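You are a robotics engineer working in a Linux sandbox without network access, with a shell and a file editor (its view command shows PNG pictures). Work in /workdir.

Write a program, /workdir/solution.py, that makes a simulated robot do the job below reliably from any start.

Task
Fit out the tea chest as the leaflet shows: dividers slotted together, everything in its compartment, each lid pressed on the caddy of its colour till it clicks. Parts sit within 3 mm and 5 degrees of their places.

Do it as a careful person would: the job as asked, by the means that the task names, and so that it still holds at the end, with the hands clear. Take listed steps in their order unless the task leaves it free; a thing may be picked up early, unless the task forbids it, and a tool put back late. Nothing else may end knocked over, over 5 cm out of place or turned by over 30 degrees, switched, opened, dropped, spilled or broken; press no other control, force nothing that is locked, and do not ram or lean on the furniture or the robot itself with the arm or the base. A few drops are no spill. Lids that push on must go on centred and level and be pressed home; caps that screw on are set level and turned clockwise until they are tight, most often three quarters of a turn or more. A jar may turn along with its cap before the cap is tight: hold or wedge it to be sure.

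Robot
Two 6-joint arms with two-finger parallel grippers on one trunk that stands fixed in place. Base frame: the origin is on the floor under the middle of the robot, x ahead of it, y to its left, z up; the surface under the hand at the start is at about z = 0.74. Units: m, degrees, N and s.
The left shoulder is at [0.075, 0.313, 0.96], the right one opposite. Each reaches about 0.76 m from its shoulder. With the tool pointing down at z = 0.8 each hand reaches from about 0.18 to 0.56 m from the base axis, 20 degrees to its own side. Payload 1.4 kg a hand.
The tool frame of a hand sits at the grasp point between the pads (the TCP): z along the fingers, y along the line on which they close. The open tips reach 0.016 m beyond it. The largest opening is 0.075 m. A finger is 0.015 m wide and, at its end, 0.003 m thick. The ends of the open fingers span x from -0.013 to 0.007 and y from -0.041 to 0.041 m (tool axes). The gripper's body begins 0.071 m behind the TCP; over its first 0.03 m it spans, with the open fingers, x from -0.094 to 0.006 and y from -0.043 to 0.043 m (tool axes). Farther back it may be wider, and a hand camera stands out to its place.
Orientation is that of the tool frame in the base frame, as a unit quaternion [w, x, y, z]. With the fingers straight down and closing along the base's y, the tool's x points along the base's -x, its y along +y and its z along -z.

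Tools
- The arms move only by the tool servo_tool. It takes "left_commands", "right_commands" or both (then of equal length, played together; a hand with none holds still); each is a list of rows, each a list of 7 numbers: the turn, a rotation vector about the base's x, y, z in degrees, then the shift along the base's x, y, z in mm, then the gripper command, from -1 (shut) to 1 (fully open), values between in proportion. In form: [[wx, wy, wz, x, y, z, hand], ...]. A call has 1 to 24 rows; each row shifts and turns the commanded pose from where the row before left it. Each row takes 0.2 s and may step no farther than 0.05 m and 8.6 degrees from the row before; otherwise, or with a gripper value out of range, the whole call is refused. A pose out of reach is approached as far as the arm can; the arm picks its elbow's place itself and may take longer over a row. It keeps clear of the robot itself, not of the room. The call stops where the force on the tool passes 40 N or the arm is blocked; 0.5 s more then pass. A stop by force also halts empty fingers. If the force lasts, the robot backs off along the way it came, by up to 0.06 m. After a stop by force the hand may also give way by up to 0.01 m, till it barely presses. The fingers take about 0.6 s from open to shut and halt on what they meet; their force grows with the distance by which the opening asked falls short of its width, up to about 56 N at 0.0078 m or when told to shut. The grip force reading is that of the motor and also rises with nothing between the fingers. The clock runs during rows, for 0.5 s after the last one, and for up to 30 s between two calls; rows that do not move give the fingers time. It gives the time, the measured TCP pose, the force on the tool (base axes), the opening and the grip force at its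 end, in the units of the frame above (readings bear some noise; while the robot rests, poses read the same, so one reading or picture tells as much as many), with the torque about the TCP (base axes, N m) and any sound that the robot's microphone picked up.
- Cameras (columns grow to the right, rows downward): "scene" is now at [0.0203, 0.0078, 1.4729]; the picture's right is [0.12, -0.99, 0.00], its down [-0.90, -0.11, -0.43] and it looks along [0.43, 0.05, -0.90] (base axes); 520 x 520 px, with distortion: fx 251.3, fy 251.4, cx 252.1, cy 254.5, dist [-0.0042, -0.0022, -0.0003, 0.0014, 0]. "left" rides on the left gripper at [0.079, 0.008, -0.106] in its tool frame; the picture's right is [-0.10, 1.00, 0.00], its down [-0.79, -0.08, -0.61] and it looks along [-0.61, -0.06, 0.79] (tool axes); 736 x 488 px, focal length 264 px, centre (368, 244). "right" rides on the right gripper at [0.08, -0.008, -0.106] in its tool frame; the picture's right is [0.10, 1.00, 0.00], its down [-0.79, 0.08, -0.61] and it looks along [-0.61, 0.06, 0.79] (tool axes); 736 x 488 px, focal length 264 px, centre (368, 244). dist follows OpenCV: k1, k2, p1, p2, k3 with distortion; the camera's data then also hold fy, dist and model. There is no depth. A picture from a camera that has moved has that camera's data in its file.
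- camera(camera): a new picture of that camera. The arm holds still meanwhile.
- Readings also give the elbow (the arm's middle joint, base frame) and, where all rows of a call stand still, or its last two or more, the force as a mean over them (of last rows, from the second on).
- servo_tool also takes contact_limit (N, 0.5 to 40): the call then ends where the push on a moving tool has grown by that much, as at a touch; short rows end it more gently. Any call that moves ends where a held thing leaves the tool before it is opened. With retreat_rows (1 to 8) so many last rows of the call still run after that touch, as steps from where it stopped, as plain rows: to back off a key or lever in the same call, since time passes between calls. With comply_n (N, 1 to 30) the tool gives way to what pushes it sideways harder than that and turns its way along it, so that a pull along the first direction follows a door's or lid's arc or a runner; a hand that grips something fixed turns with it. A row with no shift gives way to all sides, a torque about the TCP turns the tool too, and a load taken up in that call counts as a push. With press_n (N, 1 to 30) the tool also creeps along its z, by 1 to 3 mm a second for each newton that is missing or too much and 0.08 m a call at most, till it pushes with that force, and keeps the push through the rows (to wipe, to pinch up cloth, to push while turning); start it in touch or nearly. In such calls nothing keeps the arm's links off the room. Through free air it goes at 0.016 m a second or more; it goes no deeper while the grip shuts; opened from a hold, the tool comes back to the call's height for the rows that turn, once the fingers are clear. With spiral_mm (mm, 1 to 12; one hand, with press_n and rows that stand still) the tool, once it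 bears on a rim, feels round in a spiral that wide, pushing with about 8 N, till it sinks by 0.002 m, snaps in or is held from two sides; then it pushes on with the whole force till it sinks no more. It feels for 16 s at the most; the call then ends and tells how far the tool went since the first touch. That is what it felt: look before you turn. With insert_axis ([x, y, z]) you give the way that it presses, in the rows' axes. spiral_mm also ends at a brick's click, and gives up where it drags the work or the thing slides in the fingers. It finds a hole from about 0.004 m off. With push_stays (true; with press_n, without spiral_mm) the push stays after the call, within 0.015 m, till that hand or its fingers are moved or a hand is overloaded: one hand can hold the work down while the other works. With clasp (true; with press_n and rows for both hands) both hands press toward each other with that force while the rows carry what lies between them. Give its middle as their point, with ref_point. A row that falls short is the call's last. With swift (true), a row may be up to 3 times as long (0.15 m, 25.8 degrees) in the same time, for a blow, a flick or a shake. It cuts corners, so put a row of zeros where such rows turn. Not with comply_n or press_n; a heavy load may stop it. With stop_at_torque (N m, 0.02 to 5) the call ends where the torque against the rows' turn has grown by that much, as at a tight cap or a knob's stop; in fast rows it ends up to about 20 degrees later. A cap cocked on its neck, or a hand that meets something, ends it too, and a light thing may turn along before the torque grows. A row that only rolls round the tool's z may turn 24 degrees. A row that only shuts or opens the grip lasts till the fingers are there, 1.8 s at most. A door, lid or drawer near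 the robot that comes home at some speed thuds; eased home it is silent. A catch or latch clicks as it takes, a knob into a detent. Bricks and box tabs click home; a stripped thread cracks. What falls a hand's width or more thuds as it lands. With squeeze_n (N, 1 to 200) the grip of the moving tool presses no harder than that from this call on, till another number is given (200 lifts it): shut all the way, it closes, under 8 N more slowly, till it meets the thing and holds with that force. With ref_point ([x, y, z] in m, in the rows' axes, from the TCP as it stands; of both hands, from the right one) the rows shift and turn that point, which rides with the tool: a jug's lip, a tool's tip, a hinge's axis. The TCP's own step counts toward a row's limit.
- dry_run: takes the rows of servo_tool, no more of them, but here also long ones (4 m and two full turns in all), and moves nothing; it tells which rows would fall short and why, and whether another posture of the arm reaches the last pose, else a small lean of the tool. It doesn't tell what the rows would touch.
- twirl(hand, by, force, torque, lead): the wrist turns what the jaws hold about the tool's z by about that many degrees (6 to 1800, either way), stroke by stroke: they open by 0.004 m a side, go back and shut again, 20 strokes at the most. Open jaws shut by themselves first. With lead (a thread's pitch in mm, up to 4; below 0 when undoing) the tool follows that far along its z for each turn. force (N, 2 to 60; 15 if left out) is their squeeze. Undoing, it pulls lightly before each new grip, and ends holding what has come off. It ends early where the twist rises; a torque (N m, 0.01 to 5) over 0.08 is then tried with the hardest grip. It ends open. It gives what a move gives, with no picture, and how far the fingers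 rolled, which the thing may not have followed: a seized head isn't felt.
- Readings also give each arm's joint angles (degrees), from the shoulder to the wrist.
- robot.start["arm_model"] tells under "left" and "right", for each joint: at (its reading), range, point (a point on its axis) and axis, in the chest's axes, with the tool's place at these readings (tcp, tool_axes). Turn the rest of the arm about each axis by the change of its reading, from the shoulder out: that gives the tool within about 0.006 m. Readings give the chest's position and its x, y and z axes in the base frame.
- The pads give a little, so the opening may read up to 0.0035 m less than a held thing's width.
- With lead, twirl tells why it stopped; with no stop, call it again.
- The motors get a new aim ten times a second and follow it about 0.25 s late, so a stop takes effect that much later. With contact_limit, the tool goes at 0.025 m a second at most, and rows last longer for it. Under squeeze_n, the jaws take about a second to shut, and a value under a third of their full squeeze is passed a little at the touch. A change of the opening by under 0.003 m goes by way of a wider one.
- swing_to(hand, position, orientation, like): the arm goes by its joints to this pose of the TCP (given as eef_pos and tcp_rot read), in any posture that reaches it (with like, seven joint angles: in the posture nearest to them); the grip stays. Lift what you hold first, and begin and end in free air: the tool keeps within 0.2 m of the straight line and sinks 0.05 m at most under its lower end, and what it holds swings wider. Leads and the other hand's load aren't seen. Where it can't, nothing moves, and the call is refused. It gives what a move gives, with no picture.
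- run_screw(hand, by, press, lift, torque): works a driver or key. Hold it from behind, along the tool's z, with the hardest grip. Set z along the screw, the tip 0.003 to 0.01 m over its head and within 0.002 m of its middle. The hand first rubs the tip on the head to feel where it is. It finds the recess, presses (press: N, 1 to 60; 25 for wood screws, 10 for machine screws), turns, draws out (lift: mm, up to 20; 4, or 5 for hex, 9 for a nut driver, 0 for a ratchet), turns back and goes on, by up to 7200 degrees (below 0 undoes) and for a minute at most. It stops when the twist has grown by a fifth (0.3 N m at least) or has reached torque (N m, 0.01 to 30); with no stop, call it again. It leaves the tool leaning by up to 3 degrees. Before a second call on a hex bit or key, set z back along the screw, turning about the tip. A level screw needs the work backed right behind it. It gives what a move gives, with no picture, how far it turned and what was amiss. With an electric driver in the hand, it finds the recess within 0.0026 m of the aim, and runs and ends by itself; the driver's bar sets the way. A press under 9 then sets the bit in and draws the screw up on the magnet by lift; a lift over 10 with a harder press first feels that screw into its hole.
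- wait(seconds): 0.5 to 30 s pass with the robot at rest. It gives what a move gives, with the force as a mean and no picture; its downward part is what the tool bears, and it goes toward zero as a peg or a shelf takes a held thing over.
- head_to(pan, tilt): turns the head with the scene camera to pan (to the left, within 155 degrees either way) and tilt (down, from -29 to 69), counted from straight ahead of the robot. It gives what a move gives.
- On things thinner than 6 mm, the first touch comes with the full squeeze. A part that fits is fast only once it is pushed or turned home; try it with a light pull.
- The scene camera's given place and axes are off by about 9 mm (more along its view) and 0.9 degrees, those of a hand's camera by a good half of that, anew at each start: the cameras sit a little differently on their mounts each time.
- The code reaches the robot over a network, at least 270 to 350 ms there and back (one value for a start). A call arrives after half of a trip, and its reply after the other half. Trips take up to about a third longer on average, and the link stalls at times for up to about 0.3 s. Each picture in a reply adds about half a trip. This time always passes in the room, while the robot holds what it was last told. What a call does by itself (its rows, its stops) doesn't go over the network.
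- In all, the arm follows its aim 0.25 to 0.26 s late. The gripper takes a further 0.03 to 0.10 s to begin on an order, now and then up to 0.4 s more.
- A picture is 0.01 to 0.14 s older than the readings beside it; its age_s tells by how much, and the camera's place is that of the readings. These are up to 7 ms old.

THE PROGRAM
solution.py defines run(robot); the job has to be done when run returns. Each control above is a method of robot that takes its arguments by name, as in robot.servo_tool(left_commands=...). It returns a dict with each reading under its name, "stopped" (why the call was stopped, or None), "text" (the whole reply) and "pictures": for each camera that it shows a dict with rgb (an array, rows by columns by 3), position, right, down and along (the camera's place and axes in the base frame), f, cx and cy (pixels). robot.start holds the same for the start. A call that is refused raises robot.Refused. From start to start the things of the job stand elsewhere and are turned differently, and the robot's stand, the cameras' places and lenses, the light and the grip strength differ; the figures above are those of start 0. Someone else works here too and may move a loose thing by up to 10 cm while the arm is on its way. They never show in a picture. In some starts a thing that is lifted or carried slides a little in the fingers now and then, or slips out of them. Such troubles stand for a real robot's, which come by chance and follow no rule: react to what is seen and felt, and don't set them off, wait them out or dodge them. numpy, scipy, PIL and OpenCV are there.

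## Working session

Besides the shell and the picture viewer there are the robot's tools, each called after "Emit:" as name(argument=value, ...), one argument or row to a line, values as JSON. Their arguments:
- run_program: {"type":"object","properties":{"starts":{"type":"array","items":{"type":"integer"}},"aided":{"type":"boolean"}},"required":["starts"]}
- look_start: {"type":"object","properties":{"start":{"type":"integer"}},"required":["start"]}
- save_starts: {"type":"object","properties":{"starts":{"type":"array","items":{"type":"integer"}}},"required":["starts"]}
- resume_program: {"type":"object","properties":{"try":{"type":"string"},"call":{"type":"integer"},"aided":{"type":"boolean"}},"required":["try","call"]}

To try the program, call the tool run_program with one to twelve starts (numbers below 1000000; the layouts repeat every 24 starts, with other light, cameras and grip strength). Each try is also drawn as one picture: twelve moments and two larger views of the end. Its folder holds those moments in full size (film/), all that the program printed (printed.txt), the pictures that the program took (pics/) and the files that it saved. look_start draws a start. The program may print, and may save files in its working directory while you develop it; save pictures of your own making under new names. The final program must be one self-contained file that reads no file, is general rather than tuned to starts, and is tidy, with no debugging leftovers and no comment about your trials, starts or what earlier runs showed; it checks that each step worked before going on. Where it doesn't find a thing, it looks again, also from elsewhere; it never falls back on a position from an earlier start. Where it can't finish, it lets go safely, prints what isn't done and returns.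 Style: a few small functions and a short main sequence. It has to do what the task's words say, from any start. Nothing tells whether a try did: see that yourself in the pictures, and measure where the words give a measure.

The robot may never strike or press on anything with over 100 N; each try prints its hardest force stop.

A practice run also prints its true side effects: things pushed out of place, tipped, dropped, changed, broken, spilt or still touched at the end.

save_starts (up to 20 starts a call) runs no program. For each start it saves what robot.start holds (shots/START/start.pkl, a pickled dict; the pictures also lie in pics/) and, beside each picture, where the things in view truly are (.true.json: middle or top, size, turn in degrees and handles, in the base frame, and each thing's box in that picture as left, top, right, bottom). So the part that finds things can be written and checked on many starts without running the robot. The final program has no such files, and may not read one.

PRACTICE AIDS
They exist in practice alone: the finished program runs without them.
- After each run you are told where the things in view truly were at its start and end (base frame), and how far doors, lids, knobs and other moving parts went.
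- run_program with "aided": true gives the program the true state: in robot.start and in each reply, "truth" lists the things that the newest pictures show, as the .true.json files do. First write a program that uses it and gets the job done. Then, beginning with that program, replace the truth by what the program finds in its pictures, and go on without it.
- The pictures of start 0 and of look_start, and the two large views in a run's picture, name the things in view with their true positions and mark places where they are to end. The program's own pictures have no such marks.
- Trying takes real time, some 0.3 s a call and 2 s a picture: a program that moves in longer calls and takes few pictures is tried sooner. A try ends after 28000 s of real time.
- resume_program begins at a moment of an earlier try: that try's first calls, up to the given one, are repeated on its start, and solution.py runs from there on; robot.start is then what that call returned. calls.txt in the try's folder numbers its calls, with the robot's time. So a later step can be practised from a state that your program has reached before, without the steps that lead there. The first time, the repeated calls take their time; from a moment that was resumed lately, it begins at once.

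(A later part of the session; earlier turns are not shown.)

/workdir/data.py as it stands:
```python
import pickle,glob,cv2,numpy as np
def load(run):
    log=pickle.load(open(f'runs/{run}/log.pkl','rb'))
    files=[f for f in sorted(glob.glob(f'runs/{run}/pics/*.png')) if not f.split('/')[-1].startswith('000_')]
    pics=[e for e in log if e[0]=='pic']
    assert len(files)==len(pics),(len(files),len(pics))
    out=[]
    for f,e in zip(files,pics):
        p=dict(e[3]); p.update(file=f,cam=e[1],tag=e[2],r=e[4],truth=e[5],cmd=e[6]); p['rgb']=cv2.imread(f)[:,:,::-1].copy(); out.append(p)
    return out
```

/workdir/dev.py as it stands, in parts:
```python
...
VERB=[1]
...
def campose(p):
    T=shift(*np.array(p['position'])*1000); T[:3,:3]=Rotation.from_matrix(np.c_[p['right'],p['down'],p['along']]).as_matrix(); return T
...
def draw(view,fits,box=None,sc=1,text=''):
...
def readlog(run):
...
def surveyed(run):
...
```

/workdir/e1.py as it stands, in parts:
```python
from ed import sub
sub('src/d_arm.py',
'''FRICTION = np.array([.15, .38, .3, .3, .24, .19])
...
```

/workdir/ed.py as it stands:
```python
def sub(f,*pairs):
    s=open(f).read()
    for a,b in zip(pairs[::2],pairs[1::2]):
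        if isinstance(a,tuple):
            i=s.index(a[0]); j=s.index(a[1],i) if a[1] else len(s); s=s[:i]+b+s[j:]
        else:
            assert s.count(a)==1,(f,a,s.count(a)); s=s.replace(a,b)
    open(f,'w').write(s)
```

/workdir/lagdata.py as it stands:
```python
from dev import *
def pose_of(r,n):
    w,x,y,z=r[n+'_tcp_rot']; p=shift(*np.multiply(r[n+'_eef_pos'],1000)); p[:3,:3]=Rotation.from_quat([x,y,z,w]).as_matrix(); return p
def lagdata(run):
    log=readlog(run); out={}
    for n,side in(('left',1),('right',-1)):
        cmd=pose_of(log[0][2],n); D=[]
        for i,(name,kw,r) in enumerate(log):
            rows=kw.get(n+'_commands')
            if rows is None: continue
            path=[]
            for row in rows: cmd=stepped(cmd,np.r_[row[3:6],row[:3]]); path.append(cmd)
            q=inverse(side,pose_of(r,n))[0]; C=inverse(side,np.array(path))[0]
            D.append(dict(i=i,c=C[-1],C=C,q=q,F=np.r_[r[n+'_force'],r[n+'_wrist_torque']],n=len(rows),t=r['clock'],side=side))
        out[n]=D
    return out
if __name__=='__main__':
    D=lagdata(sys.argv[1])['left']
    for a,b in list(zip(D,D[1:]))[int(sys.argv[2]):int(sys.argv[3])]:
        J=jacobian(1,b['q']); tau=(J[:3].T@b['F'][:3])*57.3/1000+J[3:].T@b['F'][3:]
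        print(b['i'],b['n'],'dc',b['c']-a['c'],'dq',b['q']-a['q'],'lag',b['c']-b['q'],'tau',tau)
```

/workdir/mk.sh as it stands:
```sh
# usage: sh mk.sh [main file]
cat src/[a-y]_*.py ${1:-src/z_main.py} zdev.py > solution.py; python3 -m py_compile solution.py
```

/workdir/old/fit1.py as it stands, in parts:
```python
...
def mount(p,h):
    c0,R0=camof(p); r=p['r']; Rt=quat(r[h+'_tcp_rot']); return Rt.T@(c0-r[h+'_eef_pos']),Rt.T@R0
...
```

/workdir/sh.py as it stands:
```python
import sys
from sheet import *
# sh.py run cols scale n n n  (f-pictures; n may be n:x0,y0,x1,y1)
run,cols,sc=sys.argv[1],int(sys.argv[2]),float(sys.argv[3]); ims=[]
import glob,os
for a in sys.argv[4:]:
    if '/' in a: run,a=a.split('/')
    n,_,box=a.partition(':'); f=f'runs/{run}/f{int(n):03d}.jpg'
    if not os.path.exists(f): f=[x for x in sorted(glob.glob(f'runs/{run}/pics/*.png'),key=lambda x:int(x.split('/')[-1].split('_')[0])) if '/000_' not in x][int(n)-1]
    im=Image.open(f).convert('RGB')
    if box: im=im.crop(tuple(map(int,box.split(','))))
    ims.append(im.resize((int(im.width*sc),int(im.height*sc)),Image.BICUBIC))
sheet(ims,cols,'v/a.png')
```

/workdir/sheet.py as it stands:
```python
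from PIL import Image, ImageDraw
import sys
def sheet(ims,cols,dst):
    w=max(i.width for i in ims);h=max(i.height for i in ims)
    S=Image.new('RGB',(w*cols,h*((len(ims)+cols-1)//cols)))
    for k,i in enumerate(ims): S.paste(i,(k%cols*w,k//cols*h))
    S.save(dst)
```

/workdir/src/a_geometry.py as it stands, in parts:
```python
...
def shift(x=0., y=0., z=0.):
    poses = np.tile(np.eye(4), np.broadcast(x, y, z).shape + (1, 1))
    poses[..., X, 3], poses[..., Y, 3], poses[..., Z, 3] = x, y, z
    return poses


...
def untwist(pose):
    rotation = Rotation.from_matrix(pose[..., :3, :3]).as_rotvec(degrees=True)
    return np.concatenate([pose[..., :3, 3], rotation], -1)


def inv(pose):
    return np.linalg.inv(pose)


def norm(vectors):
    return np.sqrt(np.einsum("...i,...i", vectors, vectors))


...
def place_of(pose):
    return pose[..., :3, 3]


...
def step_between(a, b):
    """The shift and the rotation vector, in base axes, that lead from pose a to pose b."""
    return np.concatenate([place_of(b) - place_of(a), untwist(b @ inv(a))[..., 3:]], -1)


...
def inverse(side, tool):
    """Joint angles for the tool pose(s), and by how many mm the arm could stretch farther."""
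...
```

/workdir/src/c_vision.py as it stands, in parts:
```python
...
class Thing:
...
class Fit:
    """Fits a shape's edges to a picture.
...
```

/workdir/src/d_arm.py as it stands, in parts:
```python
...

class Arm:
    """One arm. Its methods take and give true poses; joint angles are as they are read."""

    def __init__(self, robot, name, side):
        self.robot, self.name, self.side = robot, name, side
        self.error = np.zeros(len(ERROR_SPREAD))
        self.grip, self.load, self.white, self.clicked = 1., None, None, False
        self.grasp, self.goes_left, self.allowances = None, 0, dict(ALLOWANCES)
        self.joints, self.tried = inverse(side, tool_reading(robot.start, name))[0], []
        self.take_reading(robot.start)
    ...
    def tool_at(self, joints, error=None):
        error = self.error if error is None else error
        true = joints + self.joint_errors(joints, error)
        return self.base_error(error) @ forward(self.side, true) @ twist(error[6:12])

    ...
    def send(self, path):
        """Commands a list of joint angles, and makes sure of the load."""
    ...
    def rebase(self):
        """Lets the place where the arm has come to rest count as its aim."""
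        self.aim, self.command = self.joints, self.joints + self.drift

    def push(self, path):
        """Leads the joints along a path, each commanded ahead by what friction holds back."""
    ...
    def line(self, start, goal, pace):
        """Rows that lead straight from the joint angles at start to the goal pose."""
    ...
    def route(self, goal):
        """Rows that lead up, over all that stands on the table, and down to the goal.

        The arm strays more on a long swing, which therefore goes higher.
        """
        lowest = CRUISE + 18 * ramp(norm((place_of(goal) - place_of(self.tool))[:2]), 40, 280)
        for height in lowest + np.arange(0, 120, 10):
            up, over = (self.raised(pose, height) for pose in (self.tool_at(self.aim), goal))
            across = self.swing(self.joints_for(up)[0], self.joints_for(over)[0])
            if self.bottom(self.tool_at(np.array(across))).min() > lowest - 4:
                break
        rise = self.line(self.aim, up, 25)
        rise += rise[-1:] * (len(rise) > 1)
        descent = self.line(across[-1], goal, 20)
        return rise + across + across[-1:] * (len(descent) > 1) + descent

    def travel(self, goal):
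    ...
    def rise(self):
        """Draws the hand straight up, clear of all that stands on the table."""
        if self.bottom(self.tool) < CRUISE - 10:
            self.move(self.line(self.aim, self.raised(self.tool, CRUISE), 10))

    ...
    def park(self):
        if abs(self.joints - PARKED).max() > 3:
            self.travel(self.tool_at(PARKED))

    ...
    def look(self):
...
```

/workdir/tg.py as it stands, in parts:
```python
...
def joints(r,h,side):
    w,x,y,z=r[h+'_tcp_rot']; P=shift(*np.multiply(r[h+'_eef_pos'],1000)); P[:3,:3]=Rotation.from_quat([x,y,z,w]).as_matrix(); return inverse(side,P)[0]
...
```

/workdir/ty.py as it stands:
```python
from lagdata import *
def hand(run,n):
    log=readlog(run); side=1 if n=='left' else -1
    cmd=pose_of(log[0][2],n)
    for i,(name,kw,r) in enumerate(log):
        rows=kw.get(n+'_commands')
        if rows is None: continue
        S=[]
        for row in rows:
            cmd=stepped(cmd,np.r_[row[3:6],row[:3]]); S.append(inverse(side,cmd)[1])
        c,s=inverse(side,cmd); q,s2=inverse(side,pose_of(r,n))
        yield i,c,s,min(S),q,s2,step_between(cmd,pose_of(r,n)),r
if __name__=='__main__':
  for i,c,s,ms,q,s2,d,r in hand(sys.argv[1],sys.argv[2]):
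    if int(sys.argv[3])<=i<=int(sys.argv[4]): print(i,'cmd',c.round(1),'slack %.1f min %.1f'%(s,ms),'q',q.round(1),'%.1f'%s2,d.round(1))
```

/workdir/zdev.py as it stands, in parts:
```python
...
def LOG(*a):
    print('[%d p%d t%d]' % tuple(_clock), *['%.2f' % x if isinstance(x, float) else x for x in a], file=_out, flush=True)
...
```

View /workdir/v/a.png

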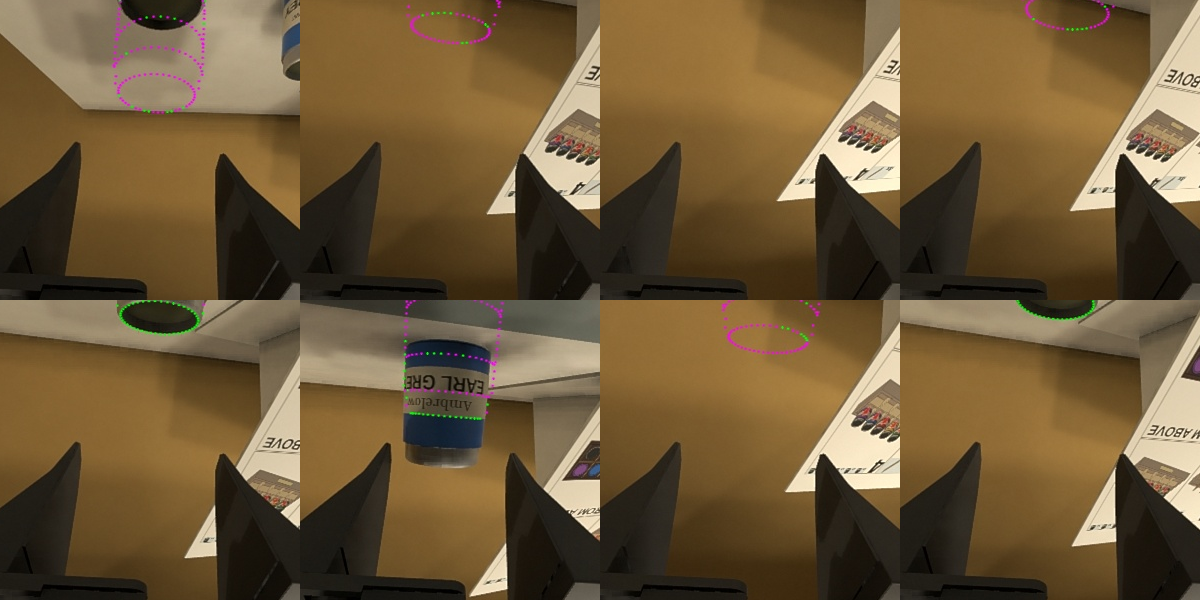

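```bash
cd /workdir && cat > ua.py <<'E'
from lagdata import *
def moves(run):
    log=readlog(run); mount={n:inv(pose_of(log[0][2],n))@campose(log[0][2]['pictures'][n]) for n in('left','right')}; last=log[0][2]
    for i,(name,kw,r) in enumerate(log):
        if name=='servo_tool': last=r
        if name=='camera' and kw['camera']!='scene':
            n=kw['camera']; p=r['pictures'][n]
            yield i,n,step_between(pose_of(last,n),campose(p)@inv(mount[n])),p.get('age_s'),inverse(1 if n=='left' else -1,pose_of(last,n))[1],r
if __name__=='__main__':
  for run in sys.argv[1:]:
    M=list(moves(run)); d=np.array([norm(m[2][:3]) for m in M])
    print(run,len(M),'moved >1,2,4,8,16:',[(int((d>t).sum())) for t in (1,2,4,8,16)])
    if len(sys.argv)==2:
        for i,n,s,a,sl,r in M:
            if norm(s[:3])>4: print(i,n,s[:3].round(1),a,round(sl))
        print(r.keys(), r['pictures'][n].keys(), r['text'][:300])
E
python3 ua.py 024_start140; python3 ua.py $(ls runs | grep -e ^024 -e ^023)
```

```text
024_start140 298 moved >1,2,4,8,16: [76, 16, 4, 0, 0]
291 right [ 3.4 -0.8  4.9] 0.05 9
409 right [-2.4  0.9 -4. ] 0.044 20
415 right [-3.3  0.2 -4.1] 0.039 19
790 right [3.1 0.6 3.2] 0.039 22
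dict_keys(['stopped', 'text', 'taken', 'pictures', 'file']) dict_keys(['position', 'right', 'down', 'along', 'f', 'cx', 'cy', 'age_s']) taken
023_start104 202 moved >1,2,4,8,16: [49, 4, 0, 0, 0]
023_start105 212 moved >1,2,4,8,16: [51, 2, 0, 0, 0]
023_start110 250 moved >1,2,4,8,16: [115, 7, 0, 0, 0]
023_start111 253 moved >1,2,4,8,16: [65, 5, 0, 0, 0]
023_start115 194 moved >1,2,4,8,16: [40, 9, 1, 0, 0]
023_start119 223 moved >1,2,4,8,16: [86, 5, 0, 0, 0]
023_start124 202 moved >1,2,4,8,16: [51, 2, 0, 0, 0]
023_start78 221 moved >1,2,4,8,16: [57, 3, 0, 0, 0]
023_start94 219 moved >1,2,4,8,16: [76, 6, 0, 0, 0]
023_start98 193 moved >1,2,4,8,16: [18, 1, 0, 0, 0]
024_start120 212 moved >1,2,4,8,16: [27, 0, 0, 0, 0]
024_start127 208 moved >1,2,4,8,16: [92, 8, 0, 0, 0]
024_start133 207 moved >1,2,4,8,16: [83, 7, 0, 0, 0]
024_start136 211 moved >1,2,4,8,16: [87, 5, 1, 0, 0]
024_start137 190 moved >1,2,4,8,16: [41, 2, 0, 0, 0]
024_start138 194 moved >1,2,4,8,16: [27, 2, 0, 0, 0]
024_start140 298 moved >1,2,4,8,16: [76, 16, 4, 0, 0]
024_start141 205 moved >1,2,4,8,16: [21, 1, 0, 0, 0]
024_start143 206 moved >1,2,4,8,16: [62, 3, 0, 0, 0]
024_start148 204 moved >1,2,4,8,16: [27, 2, 0, 0, 0]
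```

```bash
cd /workdir && cat > ub.py <<'E'
from dev import *
VERB[0]=0
r,arms,chest,views=surveyed('024_start140'); a=arms[1]
print(arms[0].error,a.error,untwist(chest.pose))
th=Thing('caddy','blue'); ims=[]
for k in (359,375,394,413,415,433,451,453):
    r.i=k-1; v=a.look(); st=shift(778,-314,740)
    best=max((Fit(v,th.edges,shift(x=dx,z=dz)@st,st,(12,5,12,2,2,1)) for dx in(0,-20) for dz in (0,-20,-40)),key=lambda f:f.quality*f.shown**.3)
    print(k,a.joints.round(1),place_of(v.pose).round(),untwist(best.pose).round(1),round(best.quality,2),round(best.shown,2))
    ims.append(draw(v,[best],(220,0,520,300),1,str(k)))
sheet(ims,4,'v/a.png')
E
timeout 200 python3 ub.py
```

```text
[-0.71 -0.07 -0.17  1.18  0.42 -2.96  0.02  0.17 -0.03 -0.15  0.08  0.   15.23  0.25 -0.8   0.1  -0.62  0.  ] [  0.3   -0.19  -0.78  -6.56  -1.38   0.84   0.22   0.07   0.04   0.05  -0.11   0.   -15.23  -0.25   0.44  -0.17  -0.47   0.  ] [576.64  -6.89 740.     0.     0.     0.56]
359 [-2.5 72.6 36.5 12.8 84.3 -4.1] [ 637. -332.  850.] [ 768.1 -311.   719.2    1.1    0.6   -0.1] 0.11 0.23
375 [-5.1 73.  36.1  7.6 74.9 -7.7] [ 653. -358.  856.] [ 777.6 -312.5  736.8    0.3    0.4   -0. ] 0.12 0.18
394 [-4.3 71.9 36.2 14.6 76.9 -7.9] [ 636. -350.  858.] [ 785.2 -310.7  719.7    0.3    0.9   -0. ] 0.08 0.33
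413 [-2.5 75.4 32.9 15.2 85.9 -3.5] [ 636. -333.  840.] [ 779.4 -314.9  721.6   -0.     2.     0.2] 0.93 0.55
415 [-3.7 76.7 46.7 -4.8 80.9 -4.5] [ 638. -342.  775.] [ 790.7 -317.1  743.7   -0.5   -0.6    0. ] 0.84 0.91
433 [-3.8 75.2 32.7 14.8 79.4 -6.7] [ 640. -345.  843.] [ 747.4 -311.2  710.6   -0.1   -0.3   -0.1] 0.17 0.11
451 [-3.8 71.4 37.  13.4 80.1 -6.2] [ 637. -345.  859.] [ 787.4 -315.5  736.8   -0.2    0.1    0.2] 0.92 0.5
453 [-3.9 79.7 40.  -3.2 80.6 -4.9] [ 652. -345.  781.] [ 786.2 -316.8  734.2   -0.4    0.8    0.1] 0.85 0.9
```

View /workdir/v/a.png

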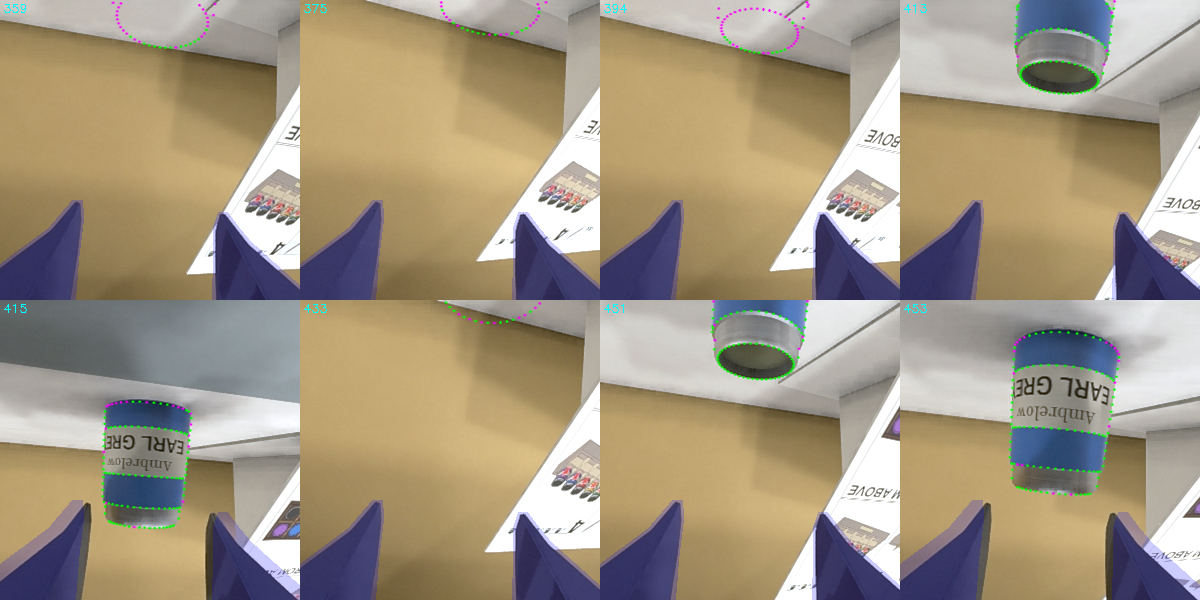

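```bash
cd /workdir && python3 - <<'E'
from ua import *
log=readlog('024_start140')
for i,n,s,a,sl,r in moves('024_start140'):
    if i in (291,306,311,313,359,375,394,413,415,433,451,453,617,619): print(i,n,s.round(1),a,round(sl),log[i-1][2]['right_force'],log[i-1][2]['right_wrist_torque'],len(log[i-1][1]['right_commands']))
for i in (358,450,432):
    print(i);print(np.array(log[i][1]['right_commands'])[-6:].round(1))
E
python3 sh.py 024_start140 2 0.75 110 145 138 130
```

```text
291 right [ 3.4 -0.8  4.9 -0.2 -0.9 -0. ] 0.05 9 [12.1, -1.9, 0.3] [0.04, 0.06, 0.07] 19
306 right [-0.6  0.1  0.   0.  -0.  -0.1] 0.032 7 [14.8, -2.7, -0.5] [0.02, 0.14, 0.01] 2
311 right [-0.6  0.1 -0.  -0.   0.  -0.1] 0.032 14 [2.9, -1.3, -0.7] [0.0, 0.07, 0.08] 2
313 right [ 1.5  0.2  3.6 -0.1 -0.6 -0. ] 0.03 36 [-11.2, 0.7, -0.5] [0.0, -0.03, 0.05] 4
359 right [-1.1  0.5 -3.5 -0.2 -0.1 -0.1] 0.048 8 [7.3, -0.8, 1.8] [-0.04, 0.13, 0.02] 22
375 right [ 0.5  1.2  2.6 -0.  -0.5  0.1] 0.051 9 [17.0, -1.1, 0.0] [-0.03, 0.16, -0.07] 22
394 right [ 1.1 -0.1  3.5 -0.  -0.7  0.1] 0.04 9 [17.3, -0.8, 0.8] [-0.03, 0.13, 0.01] 21
413 right [-0.9  0.4 -0.2  0.  -0.   0. ] 0.04 6 [13.7, -1.1, -0.5] [-0.01, 0.14, 0.04] 2
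415 right [-3.3  0.2 -4.1  0.1  0.5  0.1] 0.039 19 [-11.4, 1.2, 1.6] [-0.01, 0.0, -0.03] 6
433 right [-0.4  0.3  1.7 -0.  -0.1  0. ] 0.042 6 [12.9, -2.0, -1.1] [0.01, 0.14, 0.0] 22
451 right [-0.6 -0.  -0.1 -0.1 -0.   0. ] 0.021 10 [6.3, -0.8, 1.4] [-0.04, 0.08, 0.03] 2
453 right [-0.8  0.4  0.6  0.  -0.1 -0.1] 0.043 12 [-16.7, 1.3, 3.4] [0.02, -0.1, 0.0] 7
617 right [-0.   0.  -0.3  0.  -0.1 -0.1] 0.032 11 [9.8, -2.6, 2.5] [0.08, 0.15, 0.02] 16
619 right [-0.2  0.   0.1  0.1  0.1  0. ] 0.025 30 [0.2, 0.3, 1.2] [0.01, -0.01, -0.04] 9
358
[[  0.8  -2.4   0.7  22.5  12.3 -15.6   1. ]
 [  0.8  -2.4   0.7  20.3  13.4 -16.3   1. ]
 [  0.9  -2.4   0.8  18.   14.3 -16.9   1. ]
 [  1.   -2.4   0.8  15.5  15.1 -17.4   1. ]
 [ -0.    0.6  -0.1  -0.1  -0.1 -22.5   1. ]
 [ -0.   -0.   -0.    0.    0.    0.    1. ]]
450
[[ 0.  0. -0.  0.  0.  0.  1.]
 [ 0.  0. -0.  0.  0.  0.  1.]]
432
[[  0.8  -2.4   0.9  22.4  11.7 -15.2   1. ]
 [  0.8  -2.4   1.   20.2  12.7 -15.9   1. ]
 [  0.9  -2.4   1.   17.8  13.6 -16.5   1. ]
 [  0.9  -2.4   1.1  15.4  14.4 -16.9   1. ]
 [ -0.    0.6  -0.1  -0.   -0.1 -22.5   1. ]
 [  0.   -0.    0.    0.    0.    0.    1. ]]
```

View /workdir/v/a.png

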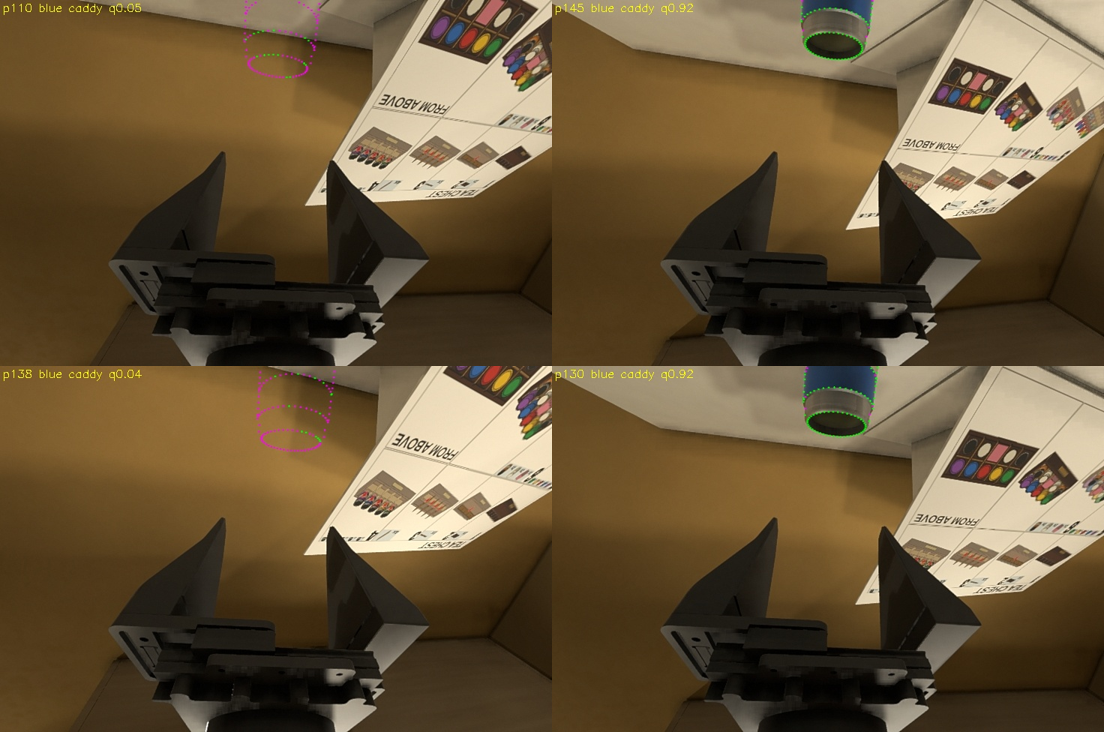

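```bash
cd /workdir && cat > m_osc.py <<'E'

def withdraw(b): pass
def run(robot):
    arm = Arm(robot, "right", -1)
    goal = np.array([-2.5, 72.6, 36.5, 12.8, 84.3, -4.1])
    arm.park()
    for mode in range(3):
        path = arm.route(arm.tool_at(goal))
        if mode == 1:
            P = np.array([arm.aim, *path]); n = len(P) - 1
            s = np.linspace(0, 1, int(n * 1.5) + 1)[1:]
            u = (s * s * (3 - 2 * s)) * n
            path = list(np.transpose([np.interp(u, np.arange(n + 1), P[:, j]) for j in range(6)]))
        arm.push(path)
        LOG('mode', mode, len(path), arm.joints)
        for k in range(6):
            if mode < 2:
                v = arm.look(); LOG(arm.joints, place_of(arm.tool))
            else:
                arm.send([arm.command]); LOG(arm.reply['clock'], arm.joints, place_of(arm.tool), arm.reply['right_force'])
        arm.rebase()
        arm.park()
E
sh mk.sh m_osc.py
```

```text
(no output)
```

Emit:
run_program(
  starts=[140],
  aided=true,
)

```text
start 140: the program ran to its end; ended at 40 s after 19 calls; force stops 0; side effects: none; picture: runs/025_start140/film.png
truly, at the start (base frame, m): long divider middle [0.538, 0.196, 0.767], turned 0.0 degrees; short divider middle [0.458, 0.238, 0.767], turned 0.0 degrees; short divider middle [0.458, 0.288, 0.767], turned 0.0 degrees; short divider middle [0.458, 0.338, 0.767], turned 0.0 degrees; short divider middle [0.458, 0.388, 0.767], turned 0.0 degrees; green tea caddy middle [0.366, -0.355, 0.775], turned 164.0 degrees; yellow tea caddy middle [0.432, -0.453, 0.778], turned -78.0 degrees; red tea caddy middle [0.681, -0.431, 0.778], turned -150.0 degrees; blue tea caddy middle [0.76, -0.323, 0.77], turned -70.0 degrees; purple tea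 caddy middle [0.578, -0.289, 0.778], turned -90.0 degrees; honey jar middle [0.581, 0.274, 0.777], turned 89.0 degrees; creamer jar middle [0.771, 0.297, 0.769], turned -65.0 degrees; pink sugar carton middle [0.454, 0.484, 0.769], turned 4.0 degrees; creamer jar middle [0.63, 0.499, 0.769], turned -64.0 degrees; honey jar middle [0.732, 0.438, 0.769], turned -4.0 degrees; green caddy lid middle [0.567, -0.394, 0.756], turned -98.0 degrees
truly, at the end (base frame, m): long divider middle [0.538, 0.196, 0.767], turned 0.0 degrees; short divider middle [0.458, 0.238, 0.767], turned 0.0 degrees; short divider middle [0.458, 0.288, 0.767], turned 0.0 degrees; short divider middle [0.458, 0.338, 0.767], turned 0.0 degrees; short divider middle [0.458, 0.388, 0.767], turned 0.0 degrees; green tea caddy middle [0.366, -0.355, 0.775], turned 164.0 degrees; yellow tea caddy middle [0.432, -0.453, 0.778], turned -78.0 degrees; red tea caddy middle [0.681, -0.431, 0.778], turned -150.0 degrees; blue tea caddy middle [0.76, -0.323, 0.77], turned -70.0 degrees; purple tea caddy middle [0.578, -0.289, 0.778], turned -90.0 degrees; honey jar middle [0.581, 0.274, 0.777], turned 89.0 degrees; creamer jar middle [0.771, 0.297, 0.769], turned -65.0 degrees; pink sugar carton middle [0.454, 0.484, 0.769], turned 4.0 degrees; creamer jar middle [0.63, 0.499, 0.769], turned -64.0 degrees; green caddy lid middle [0.567, -0.394, 0.756], turned -98.0 degrees; yellow caddy lid middle [0.368, -0.24, 0.753], turned 5.0 degrees
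ommands[-1:])
    ~~~~~~~~~^^^^^^^^^^^^^^^^^^^^^^^^^^
  File "solution.py", line 806, in send
    raise Setback(f"the {self.name} arm fell short: {trouble}")
<run_path>.Setback: the right arm fell short: stopped in row 23 (right hand): the arm was blocked; the commanded pose is now the measured one
```

```bash
cd /workdir && cut -c1-150 runs/025_start140/out.txt | head -24; python3 sh.py 025_start140 4 0.45 1 2 3 6 7 8 9 12; python3 ty.py 025_start140 right 0 30 | cut -c1-150
```

```text
[1 p0 t1]   move right 5 miss [ 2.63 -1.47 -0.56 -0.45  0.09 -0.02] F [1.8, 1.2, 1.4]
[2 p0 t7] mode 0 22 [-2.45 71.54 37.31 11.57 83.58 -4.23]
[3 p1 t7] [-2.45 71.14 38.75 11.18 83.55 -4.15] [ 759.12 -314.38  843.5 ]
[4 p2 t7] [-2.45 71.16 39.12 11.22 83.54 -4.15] [ 757.66 -314.28  840.38]
[5 p3 t7] [-2.45 71.14 39.2  11.18 83.55 -4.15] [ 757.56 -314.28  840.25]
[6 p4 t7] [-2.45 71.16 39.18 11.2  83.55 -4.14] [ 757.56 -314.29  840.13]
[7 p5 t7] [-2.45 71.17 39.14 11.23 83.55 -4.15] [ 757.56 -314.29  840.1 ]
[8 p6 t7] [-2.45 71.15 39.21 11.19 83.55 -4.15] [ 757.46 -314.28  839.98]
[9 p6 t16]   move right 22 miss [-6.01  3.97 -9.28  0.63  1.99 -0.51] F [-1.2, 1.7, -4.1]
[11 p6 t24] mode 1 33 [-2.78 72.42 36.58 11.27 84.68 -4.26]
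[12 p7 t24] [-2.78 71.83 37.79 10.58 84.63 -4.29] [ 762.68 -321.82  844.18]
[13 p8 t24] [-2.78 71.84 37.81 10.56 84.63 -4.29] [ 762.68 -321.81  844.08]
[14 p9 t24] [-2.77 71.84 37.8  10.57 84.64 -4.29] [ 762.68 -321.71  844.07]
[15 p10 t24] [-2.77 71.84 37.79 10.57 84.64 -4.29] [ 762.68 -321.7   844.06]
[16 p11 t24] [-2.77 71.84 37.79 10.57 84.64 -4.29] [ 762.68 -321.7   844.06]
[17 p12 t24] [-2.77 71.84 37.79 10.57 84.64 -4.29] [ 762.68 -321.7   844.06]
[18 p12 t33]   move right 23 miss [-1.34  0.41 -0.92  0.14  0.53 -0.03] F [-1.1, 1.9, -4.2]
[19 p12 t39] TEXT stopped in row 23 (right hand): the arm was blocked; the commanded pose is now the measured one
[19 p12 t39] Traceback (most recent call last):
  File "solution.py", line 1972, in run
    try: _run(Recorder(robot))
         ~~~~^^^^^^^^^^^^^^^^^
  File "solution.py", line 1938, in run
    arm.push(path)
1 cmd [-25.  -22.4 112.3  78.3  89.8 -25.2] slack 179.3 min 144.3 q [-24.6 -21.5 111.9  77.5  90.5 -24.7] 177.8 [ 4.9 -2.8 -0.1 -0.7 -0.  -0.2]
2 cmd [-2.3 71.5 39.6 11.1 83.7 -3.8] slack 13.1 min 11.7 q [-2.4 71.5 37.3 11.6 83.6 -4.2] 10.9 [ 6.2 -1.5 15.8 -0.4 -1.8  0.2]
9 cmd [-25.4 -22.4 112.7  78.1  90.6 -25.2] slack 180.5 min 8.0 q [-24.5 -22.  114.2  78.   90.5 -24. ] 185.7 [-2.3  5.4 -7.6  1.1  1.4 -0.2]
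10 cmd [-3.8 64.1 39.2 19.3 84.9 -5.3] slack 12.7 min 12.7 q [-4.1 63.4 39.8 20.6 85.1 -5.8] 13.3 [-5.2 -3.9  0.  -0.5  1.2 -0.2]
11 cmd [-2.5 72.9 36.4 11.1 84.6 -4.1] slack 10.1 min 8.5 q [-2.7 72.4 36.6 11.3 84.7 -4.3] 10.2 [-0.  -2.1  4.4 -0.2 -0.2 -0.1]
18 cmd [-25.1 -22.1 111.8  78.3  90.4 -25.1] slack 177.5 min 7.0 q [-25.1 -21.8 112.1  78.3  90.1 -25. ] 178.6 [-0.2  1.3 -2.2  0.5  0.3 -0. ]
19 cmd [-2.3 73.6 35.4 12.6 84.4 -3.9] slack 9.2 min 7.8 q [-2.5 73.9 31.4 15.3 84.5 -4. ] 6.1 [ 4.1 -2.9 18.4 -0.1 -1.  -0.2]
```

View /workdir/v/a.png

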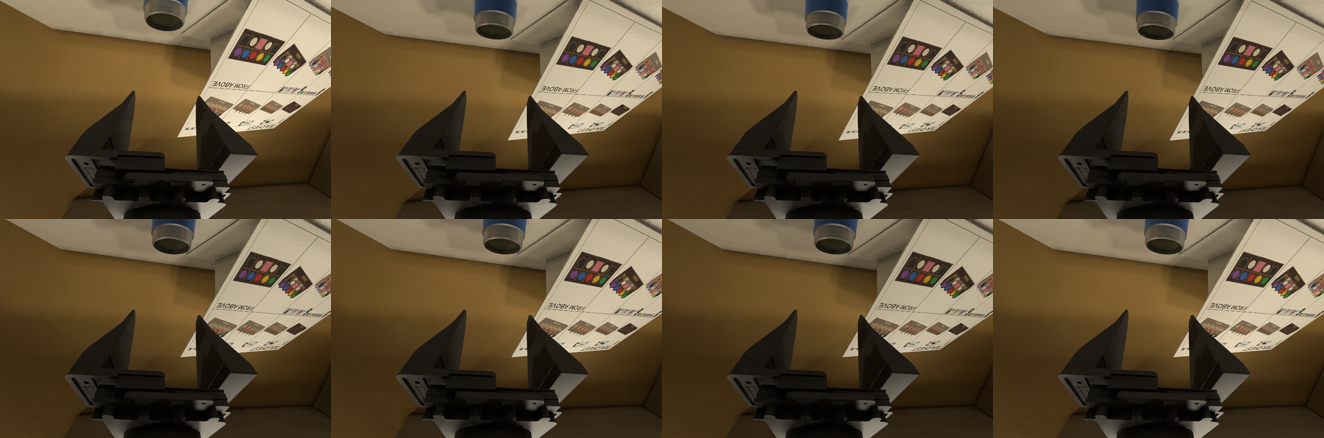

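```bash
cd /workdir && python3 - <<'E'
from ed import sub
sub('src/d_arm.py',"""        rise = self.line(self.aim, up, 25)
        rise += rise[-1:] * (len(rise) > 1)
        descent = self.line(across[-1], goal, 20)
        return rise + across + across[-1:] * (len(descent) > 1) + descent
""","""        rise, descent = self.line(self.aim, up, 25), self.line(across[-1], goal, 20)
        return eased([self.aim, *rise]) + eased([rise[-1], *across]) + eased([across[-1], *descent])
""",
"""class Arm:
""","""def eased(path):
    \"\"\"Rows along a path of joint angles that start and stop gently, so that the soft arm does not rock.\"\"\"
    window = np.hanning(3 + int(min(1.2 * abs(path[-1] - path[0]).max() ** .5, 7)))[1:-1]
    progress = np.cumsum(np.convolve(np.ones(len(path) - 1), window / window.sum()))
    return list(np.transpose([np.interp(progress, range(len(path)), angles) for angles in np.transpose(path)]))


class Arm:
""")
E
cat > m_osc.py <<'E'

def withdraw(b): pass
def run(robot):
    arm = Arm(robot, "right", -1)
    arm.park()
    for goal in ([-2.5, 72.6, 36.5, 12.8, 84.3, -4.1], [-3.8,75.2,31.7,14.8,79.4,-6.7], [-10.7,68,34.6,38.1,91.4,-0.8], [30,55,50,50,90,20], [0,25,95,50,90,0]):
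      for mode in (0, 1):
        global eased
        if mode: keep, eased = eased, lambda p: p[1:]
        try: arm.push(arm.route(arm.tool_at(np.array(goal))))
        except Setback as s: LOG(s)
        if mode: eased = keep
        first = arm.tool; vs = [arm.look() for k in range(3)]
        g = [cv2.cvtColor(v.rgb, cv2.COLOR_RGB2GRAY)[:200].astype('f4') for v in vs]
        LOG('RES', mode, step_between(arm.tool, first)[:3], [np.round(cv2.phaseCorrelate(x, g[-1])[0], 1) for x in g[:2]], step_between(arm.tool_at(arm.aim), arm.tool)[:3])
        arm.rebase()
        arm.park()
E
sh mk.sh m_osc.py
```

```text
(no output)
```

Emit:
run_program(
  starts=[140,70,127],
  aided=true,
)

```text
start 140: the program ran to its end; ended at 150 s after 62 calls; force stops 0; side effects: none; picture: runs/026_start140/film.png
truly, at the start (base frame, m): long divider middle [0.538, 0.196, 0.767], turned 0.0 degrees; short divider middle [0.458, 0.238, 0.767], turned 0.0 degrees; short divider middle [0.458, 0.288, 0.767], turned 0.0 degrees; short divider middle [0.458, 0.338, 0.767], turned 0.0 degrees; short divider middle [0.458, 0.388, 0.767], turned 0.0 degrees; green tea caddy middle [0.366, -0.355, 0.775], turned 164.0 degrees; yellow tea caddy middle [0.432, -0.453, 0.778], turned -78.0 degrees; red tea caddy middle [0.681, -0.431, 0.778], turned -150.0 degrees; blue tea caddy middle [0.76, -0.323, 0.77], turned -70.0 degrees; purple tea caddy middle [0.578, -0.289, 0.778], turned -90.0 degrees; honey jar middle [0.581, 0.274, 0.777], turned 89.0 degrees; creamer jar middle [0.771, 0.297, 0.769], turned -65.0 degrees; pink sugar carton middle [0.454, 0.484, 0.769], turned 4.0 degrees; creamer jar middle [0.63, 0.499, 0.769], turned -64.0 degrees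; honey jar middle [0.732, 0.438, 0.769], turned -4.0 degrees; green caddy lid middle [0.567, -0.394, 0.756], turned -98.0 degrees
truly, at the end (base frame, m): long divider middle [0.538, 0.196, 0.767], turned 0.0 degrees; short divider middle [0.458, 0.238, 0.767], turned 0.0 degrees; short divider middle [0.458, 0.288, 0.767], turned 0.0 degrees; short divider middle [0.458, 0.338, 0.767], turned 0.0 degrees; short divider middle [0.458, 0.388, 0.767], turned 0.0 degrees; green tea caddy middle [0.366, -0.355, 0.775], turned 164.0 degrees; yellow tea caddy middle [0.432, -0.453, 0.778], turned -78.0 degrees; red tea caddy middle [0.681, -0.431, 0.778], turned -150.0 degrees; blue tea caddy middle [0.76, -0.323, 0.77], turned -70.0 degrees; purple tea caddy middle [0.578, -0.289, 0.778], turned -90.0 degrees; honey jar middle [0.581, 0.274, 0.777], turned 89.0 degrees; creamer jar middle [0.771, 0.297, 0.769], turned -65.0 degrees; pink sugar carton middle [0.454, 0.484, 0.769], turned 4.0 degrees; creamer jar middle [0.63, 0.499, 0.769], turned -64.0 degrees; honey jar middle [0.732, 0.438, 0.769], turned -4.0 degrees; green caddy lid middle [0.567, -0.394, 0.756], turned -98.0 degrees

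start 70: the program ran to its end; ended at 152 s after 64 calls; force stops 0; side effects: none; picture: runs/026_start70/film.png
truly, at the start (base frame, m): long divider middle [0.488, 0.346, 0.767], turned 0.0 degrees; short divider middle [0.408, 0.388, 0.767], turned 0.0 degrees; short divider middle [0.408, 0.438, 0.767], turned 0.0 degrees; short divider middle [0.408, 0.488, 0.767], turned 0.0 degrees; short divider middle [0.408, 0.538, 0.767], turned 0.0 degrees; green tea caddy middle [0.705, -0.251, 0.77], turned -31.0 degrees; yellow tea caddy middle [0.467, -0.245, 0.778], turned 157.0 degrees; red tea caddy middle [0.531, -0.377, 0.77], turned 126.0 degrees; blue tea caddy middle [0.597, -0.097, 0.778], turned -90.0 degrees; purple tea caddy middle [0.609, -0.37, 0.77], turned -82.0 degrees; honey jar middle [0.48, 0.632, 0.769], turned -110.0 degrees; creamer jar middle [0.712, 0.561, 0.769], turned 133.0 degrees; pink sugar carton middle [0.661, 0.419, 0.774], turned 43.0 degrees; creamer jar middle [0.37, 0.178, 0.769], turned -118.0 degrees; honey jar middle [0.371, 0.635, 0.769], turned -77.0 degrees; green caddy lid middle [0.381, -0.24, 0.756], turned -25.0 degrees
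truly, at the end (base frame, m): long divider middle [0.488, 0.346, 0.767], turned 0.0 degrees; short divider middle [0.408, 0.388, 0.767], turned 0.0 degrees; short divider middle [0.408, 0.438, 0.767], turned 0.0 degrees; short divider middle [0.408, 0.488, 0.767], turned 0.0 degrees; short divider middle [0.408, 0.538, 0.767], turned 0.0 degrees; green tea caddy middle [0.705, -0.251, 0.77], turned -31.0 degrees; yellow tea caddy middle [0.467, -0.245, 0.778], turned 157.0 degrees; red tea caddy middle [0.531, -0.377, 0.77], turned 126.0 degrees; blue tea caddy middle [0.597, -0.097, 0.778], turned -90.0 degrees; purple tea caddy middle [0.609, -0.37, 0.77], turned -82.0 degrees; honey jar middle [0.48, 0.632, 0.769], turned -110.0 degrees; creamer jar middle [0.712, 0.561, 0.769], turned 133.0 degrees; pink sugar carton middle [0.661, 0.419, 0.774], turned 43.0 degrees; creamer jar middle [0.37, 0.178, 0.769], turned -118.0 degrees; honey jar middle [0.371, 0.635, 0.769], turned -77.0 degrees; green caddy lid middle [0.381, -0.24, 0.756], turned -25.0 degrees

start 127: the program ran to its end; ended at 152 s after 64 calls; force stops 0; side effects: none; picture: runs/026_start127/film.png
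truly, at the start (base frame, m): long divider middle [0.488, 0.096, 0.767], turned 0.0 degrees; short divider middle [0.408, 0.138, 0.767], turned 0.0 degrees; short divider middle [0.408, 0.188, 0.767], turned 0.0 degrees; short divider middle [0.408, 0.238, 0.767], turned 0.0 degrees; short divider middle [0.408, 0.288, 0.767], turned 0.0 degrees; green tea caddy middle [0.514, -0.583, 0.77], turned 131.0 degrees; yellow tea caddy middle [0.632, -0.62, 0.77], turned -179.0 degrees; red tea caddy middle [0.6, -0.517, 0.778], turned -90.0 degrees; blue tea caddy middle [0.6, -0.347, 0.778], turned -90.0 degrees; purple tea caddy middle [0.528, -0.389, 0.778], turned -90.0 degrees; honey jar middle [0.579, 0.237, 0.777], turned -135.0 degrees; creamer jar middle [0.736, 0.349, 0.769], turned -68.0 degrees; pink sugar carton middle [0.608, 0.382, 0.769], turned -117.0 degrees; creamer jar middle [0.695, 0.255, 0.769], turned 111.0 degrees; honey jar middle [0.309, 0.272, 0.769], turned -10.0 degrees; green caddy lid middle [0.29, -0.433, 0.748], turned -89.0 degrees
truly, at the end (base frame, m): long divider middle [0.488, 0.096, 0.767], turned 0.0 degrees; short divider middle [0.408, 0.138, 0.767], turned 0.0 degrees; short divider middle [0.408, 0.188, 0.767], turned 0.0 degrees; short divider middle [0.408, 0.238, 0.767], turned 0.0 degrees; short divider middle [0.408, 0.288, 0.767], turned 0.0 degrees; green tea caddy middle [0.514, -0.583, 0.77], turned 131.0 degrees; yellow tea caddy middle [0.632, -0.62, 0.77], turned -179.0 degrees; red tea caddy middle [0.6, -0.517, 0.778], turned -90.0 degrees; blue tea caddy middle [0.6, -0.347, 0.778], turned -90.0 degrees; purple tea caddy middle [0.528, -0.389, 0.778], turned -90.0 degrees; honey jar middle [0.579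, 0.237, 0.777], turned -135.0 degrees; creamer jar middle [0.736, 0.349, 0.769], turned -68.0 degrees; pink sugar carton middle [0.608, 0.382, 0.769], turned -117.0 degrees; creamer jar middle [0.695, 0.255, 0.769], turned 111.0 degrees; honey jar middle [0.309, 0.272, 0.769], turned -10.0 degrees; green caddy lid middle [0.29, -0.433, 0.748], turned -89.0 degrees
```

```bash
cd /workdir && for s in 140 70 127; do grep -h -e RES -e TEXT runs/026_start$s/out.txt | sed -E 's/array//g; s/  +/ /g' | cut -c1-130; echo; done
```

```text
[6 p3 t11] RES 0 [-0.98 -2.02 -3.86] [([-0.1, 0.1]), ([-0.1, 0.1])] [ 0.92 1.27 -0.75]
[9 p3 t26] TEXT stopped in row 22 (right hand): the arm was blocked; the commanded pose is now the measured one
[12 p6 t26] RES 1 [ 3.12 -0.51 5.53] [([ 0.3, -97.9]), ([ 0.9, 55.4])] [-3.12 0.51 -5.53]
[15 p6 t42] TEXT stopped in row 24 (right hand): the arm was blocked; the commanded pose is now the measured one
[18 p9 t42] RES 0 [ 2.83 -0.27 5.44] [([-0.7, -0.2]), ([0.9, 0.6])] [-2.83 0.27 -5.44]
[21 p9 t57] TEXT stopped in row 22 (right hand): the arm was blocked; the commanded pose is now the measured one
[24 p12 t57] RES 1 [-2.15 -0.04 -7.65] [([-0.5, 0.1]), ([-24.2, 20.6])] [2.15 0.04 7.65]
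[28 p12 t74] TEXT stopped in row 24 (right hand): the arm was blocked; the commanded pose is now the measured one
[31 p15 t74] RES 0 [ 0.07 -0.16 -2.16] [([-0.4, 11.6]), ([-0.2, 0.3])] [-0.07 0.16 2.16]
[37 p18 t87] RES 1 [-1.67 0.39 -1.69] [([-0.7, 94.5]), ([ 0.7, 48.9])] [ 2.73 -3.54 -4.22]
[44 p21 t104] RES 0 [ 0.15 -0.13 -0.11] [([-0.1, 0.1]), ([-0., 0.])] [ 4.47 -2.48 4.43]
[50 p24 t119] RES 1 [ 0.3 -0.27 -0.12] [([-0.1, 0. ]), ([-0., 0.])] [ 1.15 -0.98 -3.12]
[56 p27 t134] RES 0 [ 0.18 -0.06 -0.18] [([-0. , -0.1]), ([-0. , -0.1])] [1.39 2.27 0.31]
[61 p30 t143] RES 1 [ 0.24 -0.07 -0.12] [([-0.1, -0.1]), ([-0., -0.])] [0.34 0.7 0.36]

[7 p3 t14] RES 0 [-0.12 -0.15 0.54] [([-0.2, 0.3]), ([-0.1, 0.2])] [1.56 1.85 0.71]
[13 p6 t29] RES 1 [ 0.18 -0.25 1.19] [([-0.2, 0.3]), ([-0.1, 0.1])] [-0.48 1.06 -1.77]
[20 p9 t46] RES 0 [-0.19 -0.16 1.41] [([-0.2, 0.1]), ([-0.1, 0.1])] [ 1.11 0.41 -3.81]
[26 p12 t61] RES 1 [-1.89 0.31 -3.27] [([ 0.2, -17. ]), ([ 0.2, -0.3])] [ 2.59 -0.54 -5.44]
[33 p15 t77] RES 0 [-0.04 -0.21 0.88] [([-0.1, 0.1]), ([-0., 0.])] [ 0.02 0.25 -5.53]
[39 p18 t91] RES 1 [-0.17 -0.27 0.2 ] [([ 0.1, -0.6]), ([ 0. , -0.3])] [-5.8 1.43 -8.13]
[46 p21 t107] RES 0 [-0.38 -0.35 0.12] [([-0.1, -0. ]), ([-0., -0.])] [ 0.83 -1.49 -4.44]
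[52 p24 t122] RES 1 [-0.12 0.08 0.57] [([0. , 0.1]), ([-0., 0.])] [-1.52 -1.03 -4.03]
[58 p27 t136] RES 0 [-0.21 -0.32 0.23] [([-0. , -0.1]), ([-0., -0.])] [ 0.57 -0.77 0.83]
[63 p30 t145] RES 1 [-0.3 0.17 -0.23] [([-0., -0.]), ([ 0., -0.])] [-0.37 0.93 -1.29]

[6 p3 t13] RES 0 [ 0.21 -0.15 0.86] [([-0., -0.]), ([-0., -0.])] [-0.96 -0.13 -4.13]
[12 p6 t27] RES 1 [-1.21 -0.12 -1.57] [([ 0.3, -0.9]), ([ 0. , -0.1])] [-0.87 -1.55 -8.86]
[19 p9 t45] RES 0 [ 0.23 -0.09 0.33] [([-0., -0.]), ([-0., -0.])] [2.91 1.72 3.18]
[25 p12 t59] RES 1 [ 2.21 -0.11 5.41] [([ 0.3, 44.5]), ([-0.5, -0.9])] [4.05 0.44 9.79]
[32 p15 t76] RES 0 [ 0.19 -0.08 0.47] [([-0.1, -0. ]), ([-0.1, -0. ])] [-0.86 0.11 -1.99]
[38 p18 t90] RES 1 [-3.77 -0.92 -4.91] [([ -0.3, -14.6]), ([-0. , -0.3])] [ -7.14 1.32 -12.67]
[46 p21 t108] RES 0 [ 0.16 -0.15 0.38] [([-0. , 0.1]), ([-0., 0.])] [-0.14 -1.12 -4.97]
[52 p24 t123] RES 1 [0.55 0.33 0.85] [([-0., 0.]), ([-0., 0.])] [-0.72 -1.29 -5.44]
[58 p27 t137] RES 0 [ 0.09 -0.22 0.39] [([-0., -0.]), ([-0., -0.])] [ 2.35 -1.06 -0.28]
[63 p30 t146] RES 1 [-0.1 0.21 0.47] [([-0. , -0.1]), ([-0., -0.])] [ 3.11 -4.68 -0.96]
```

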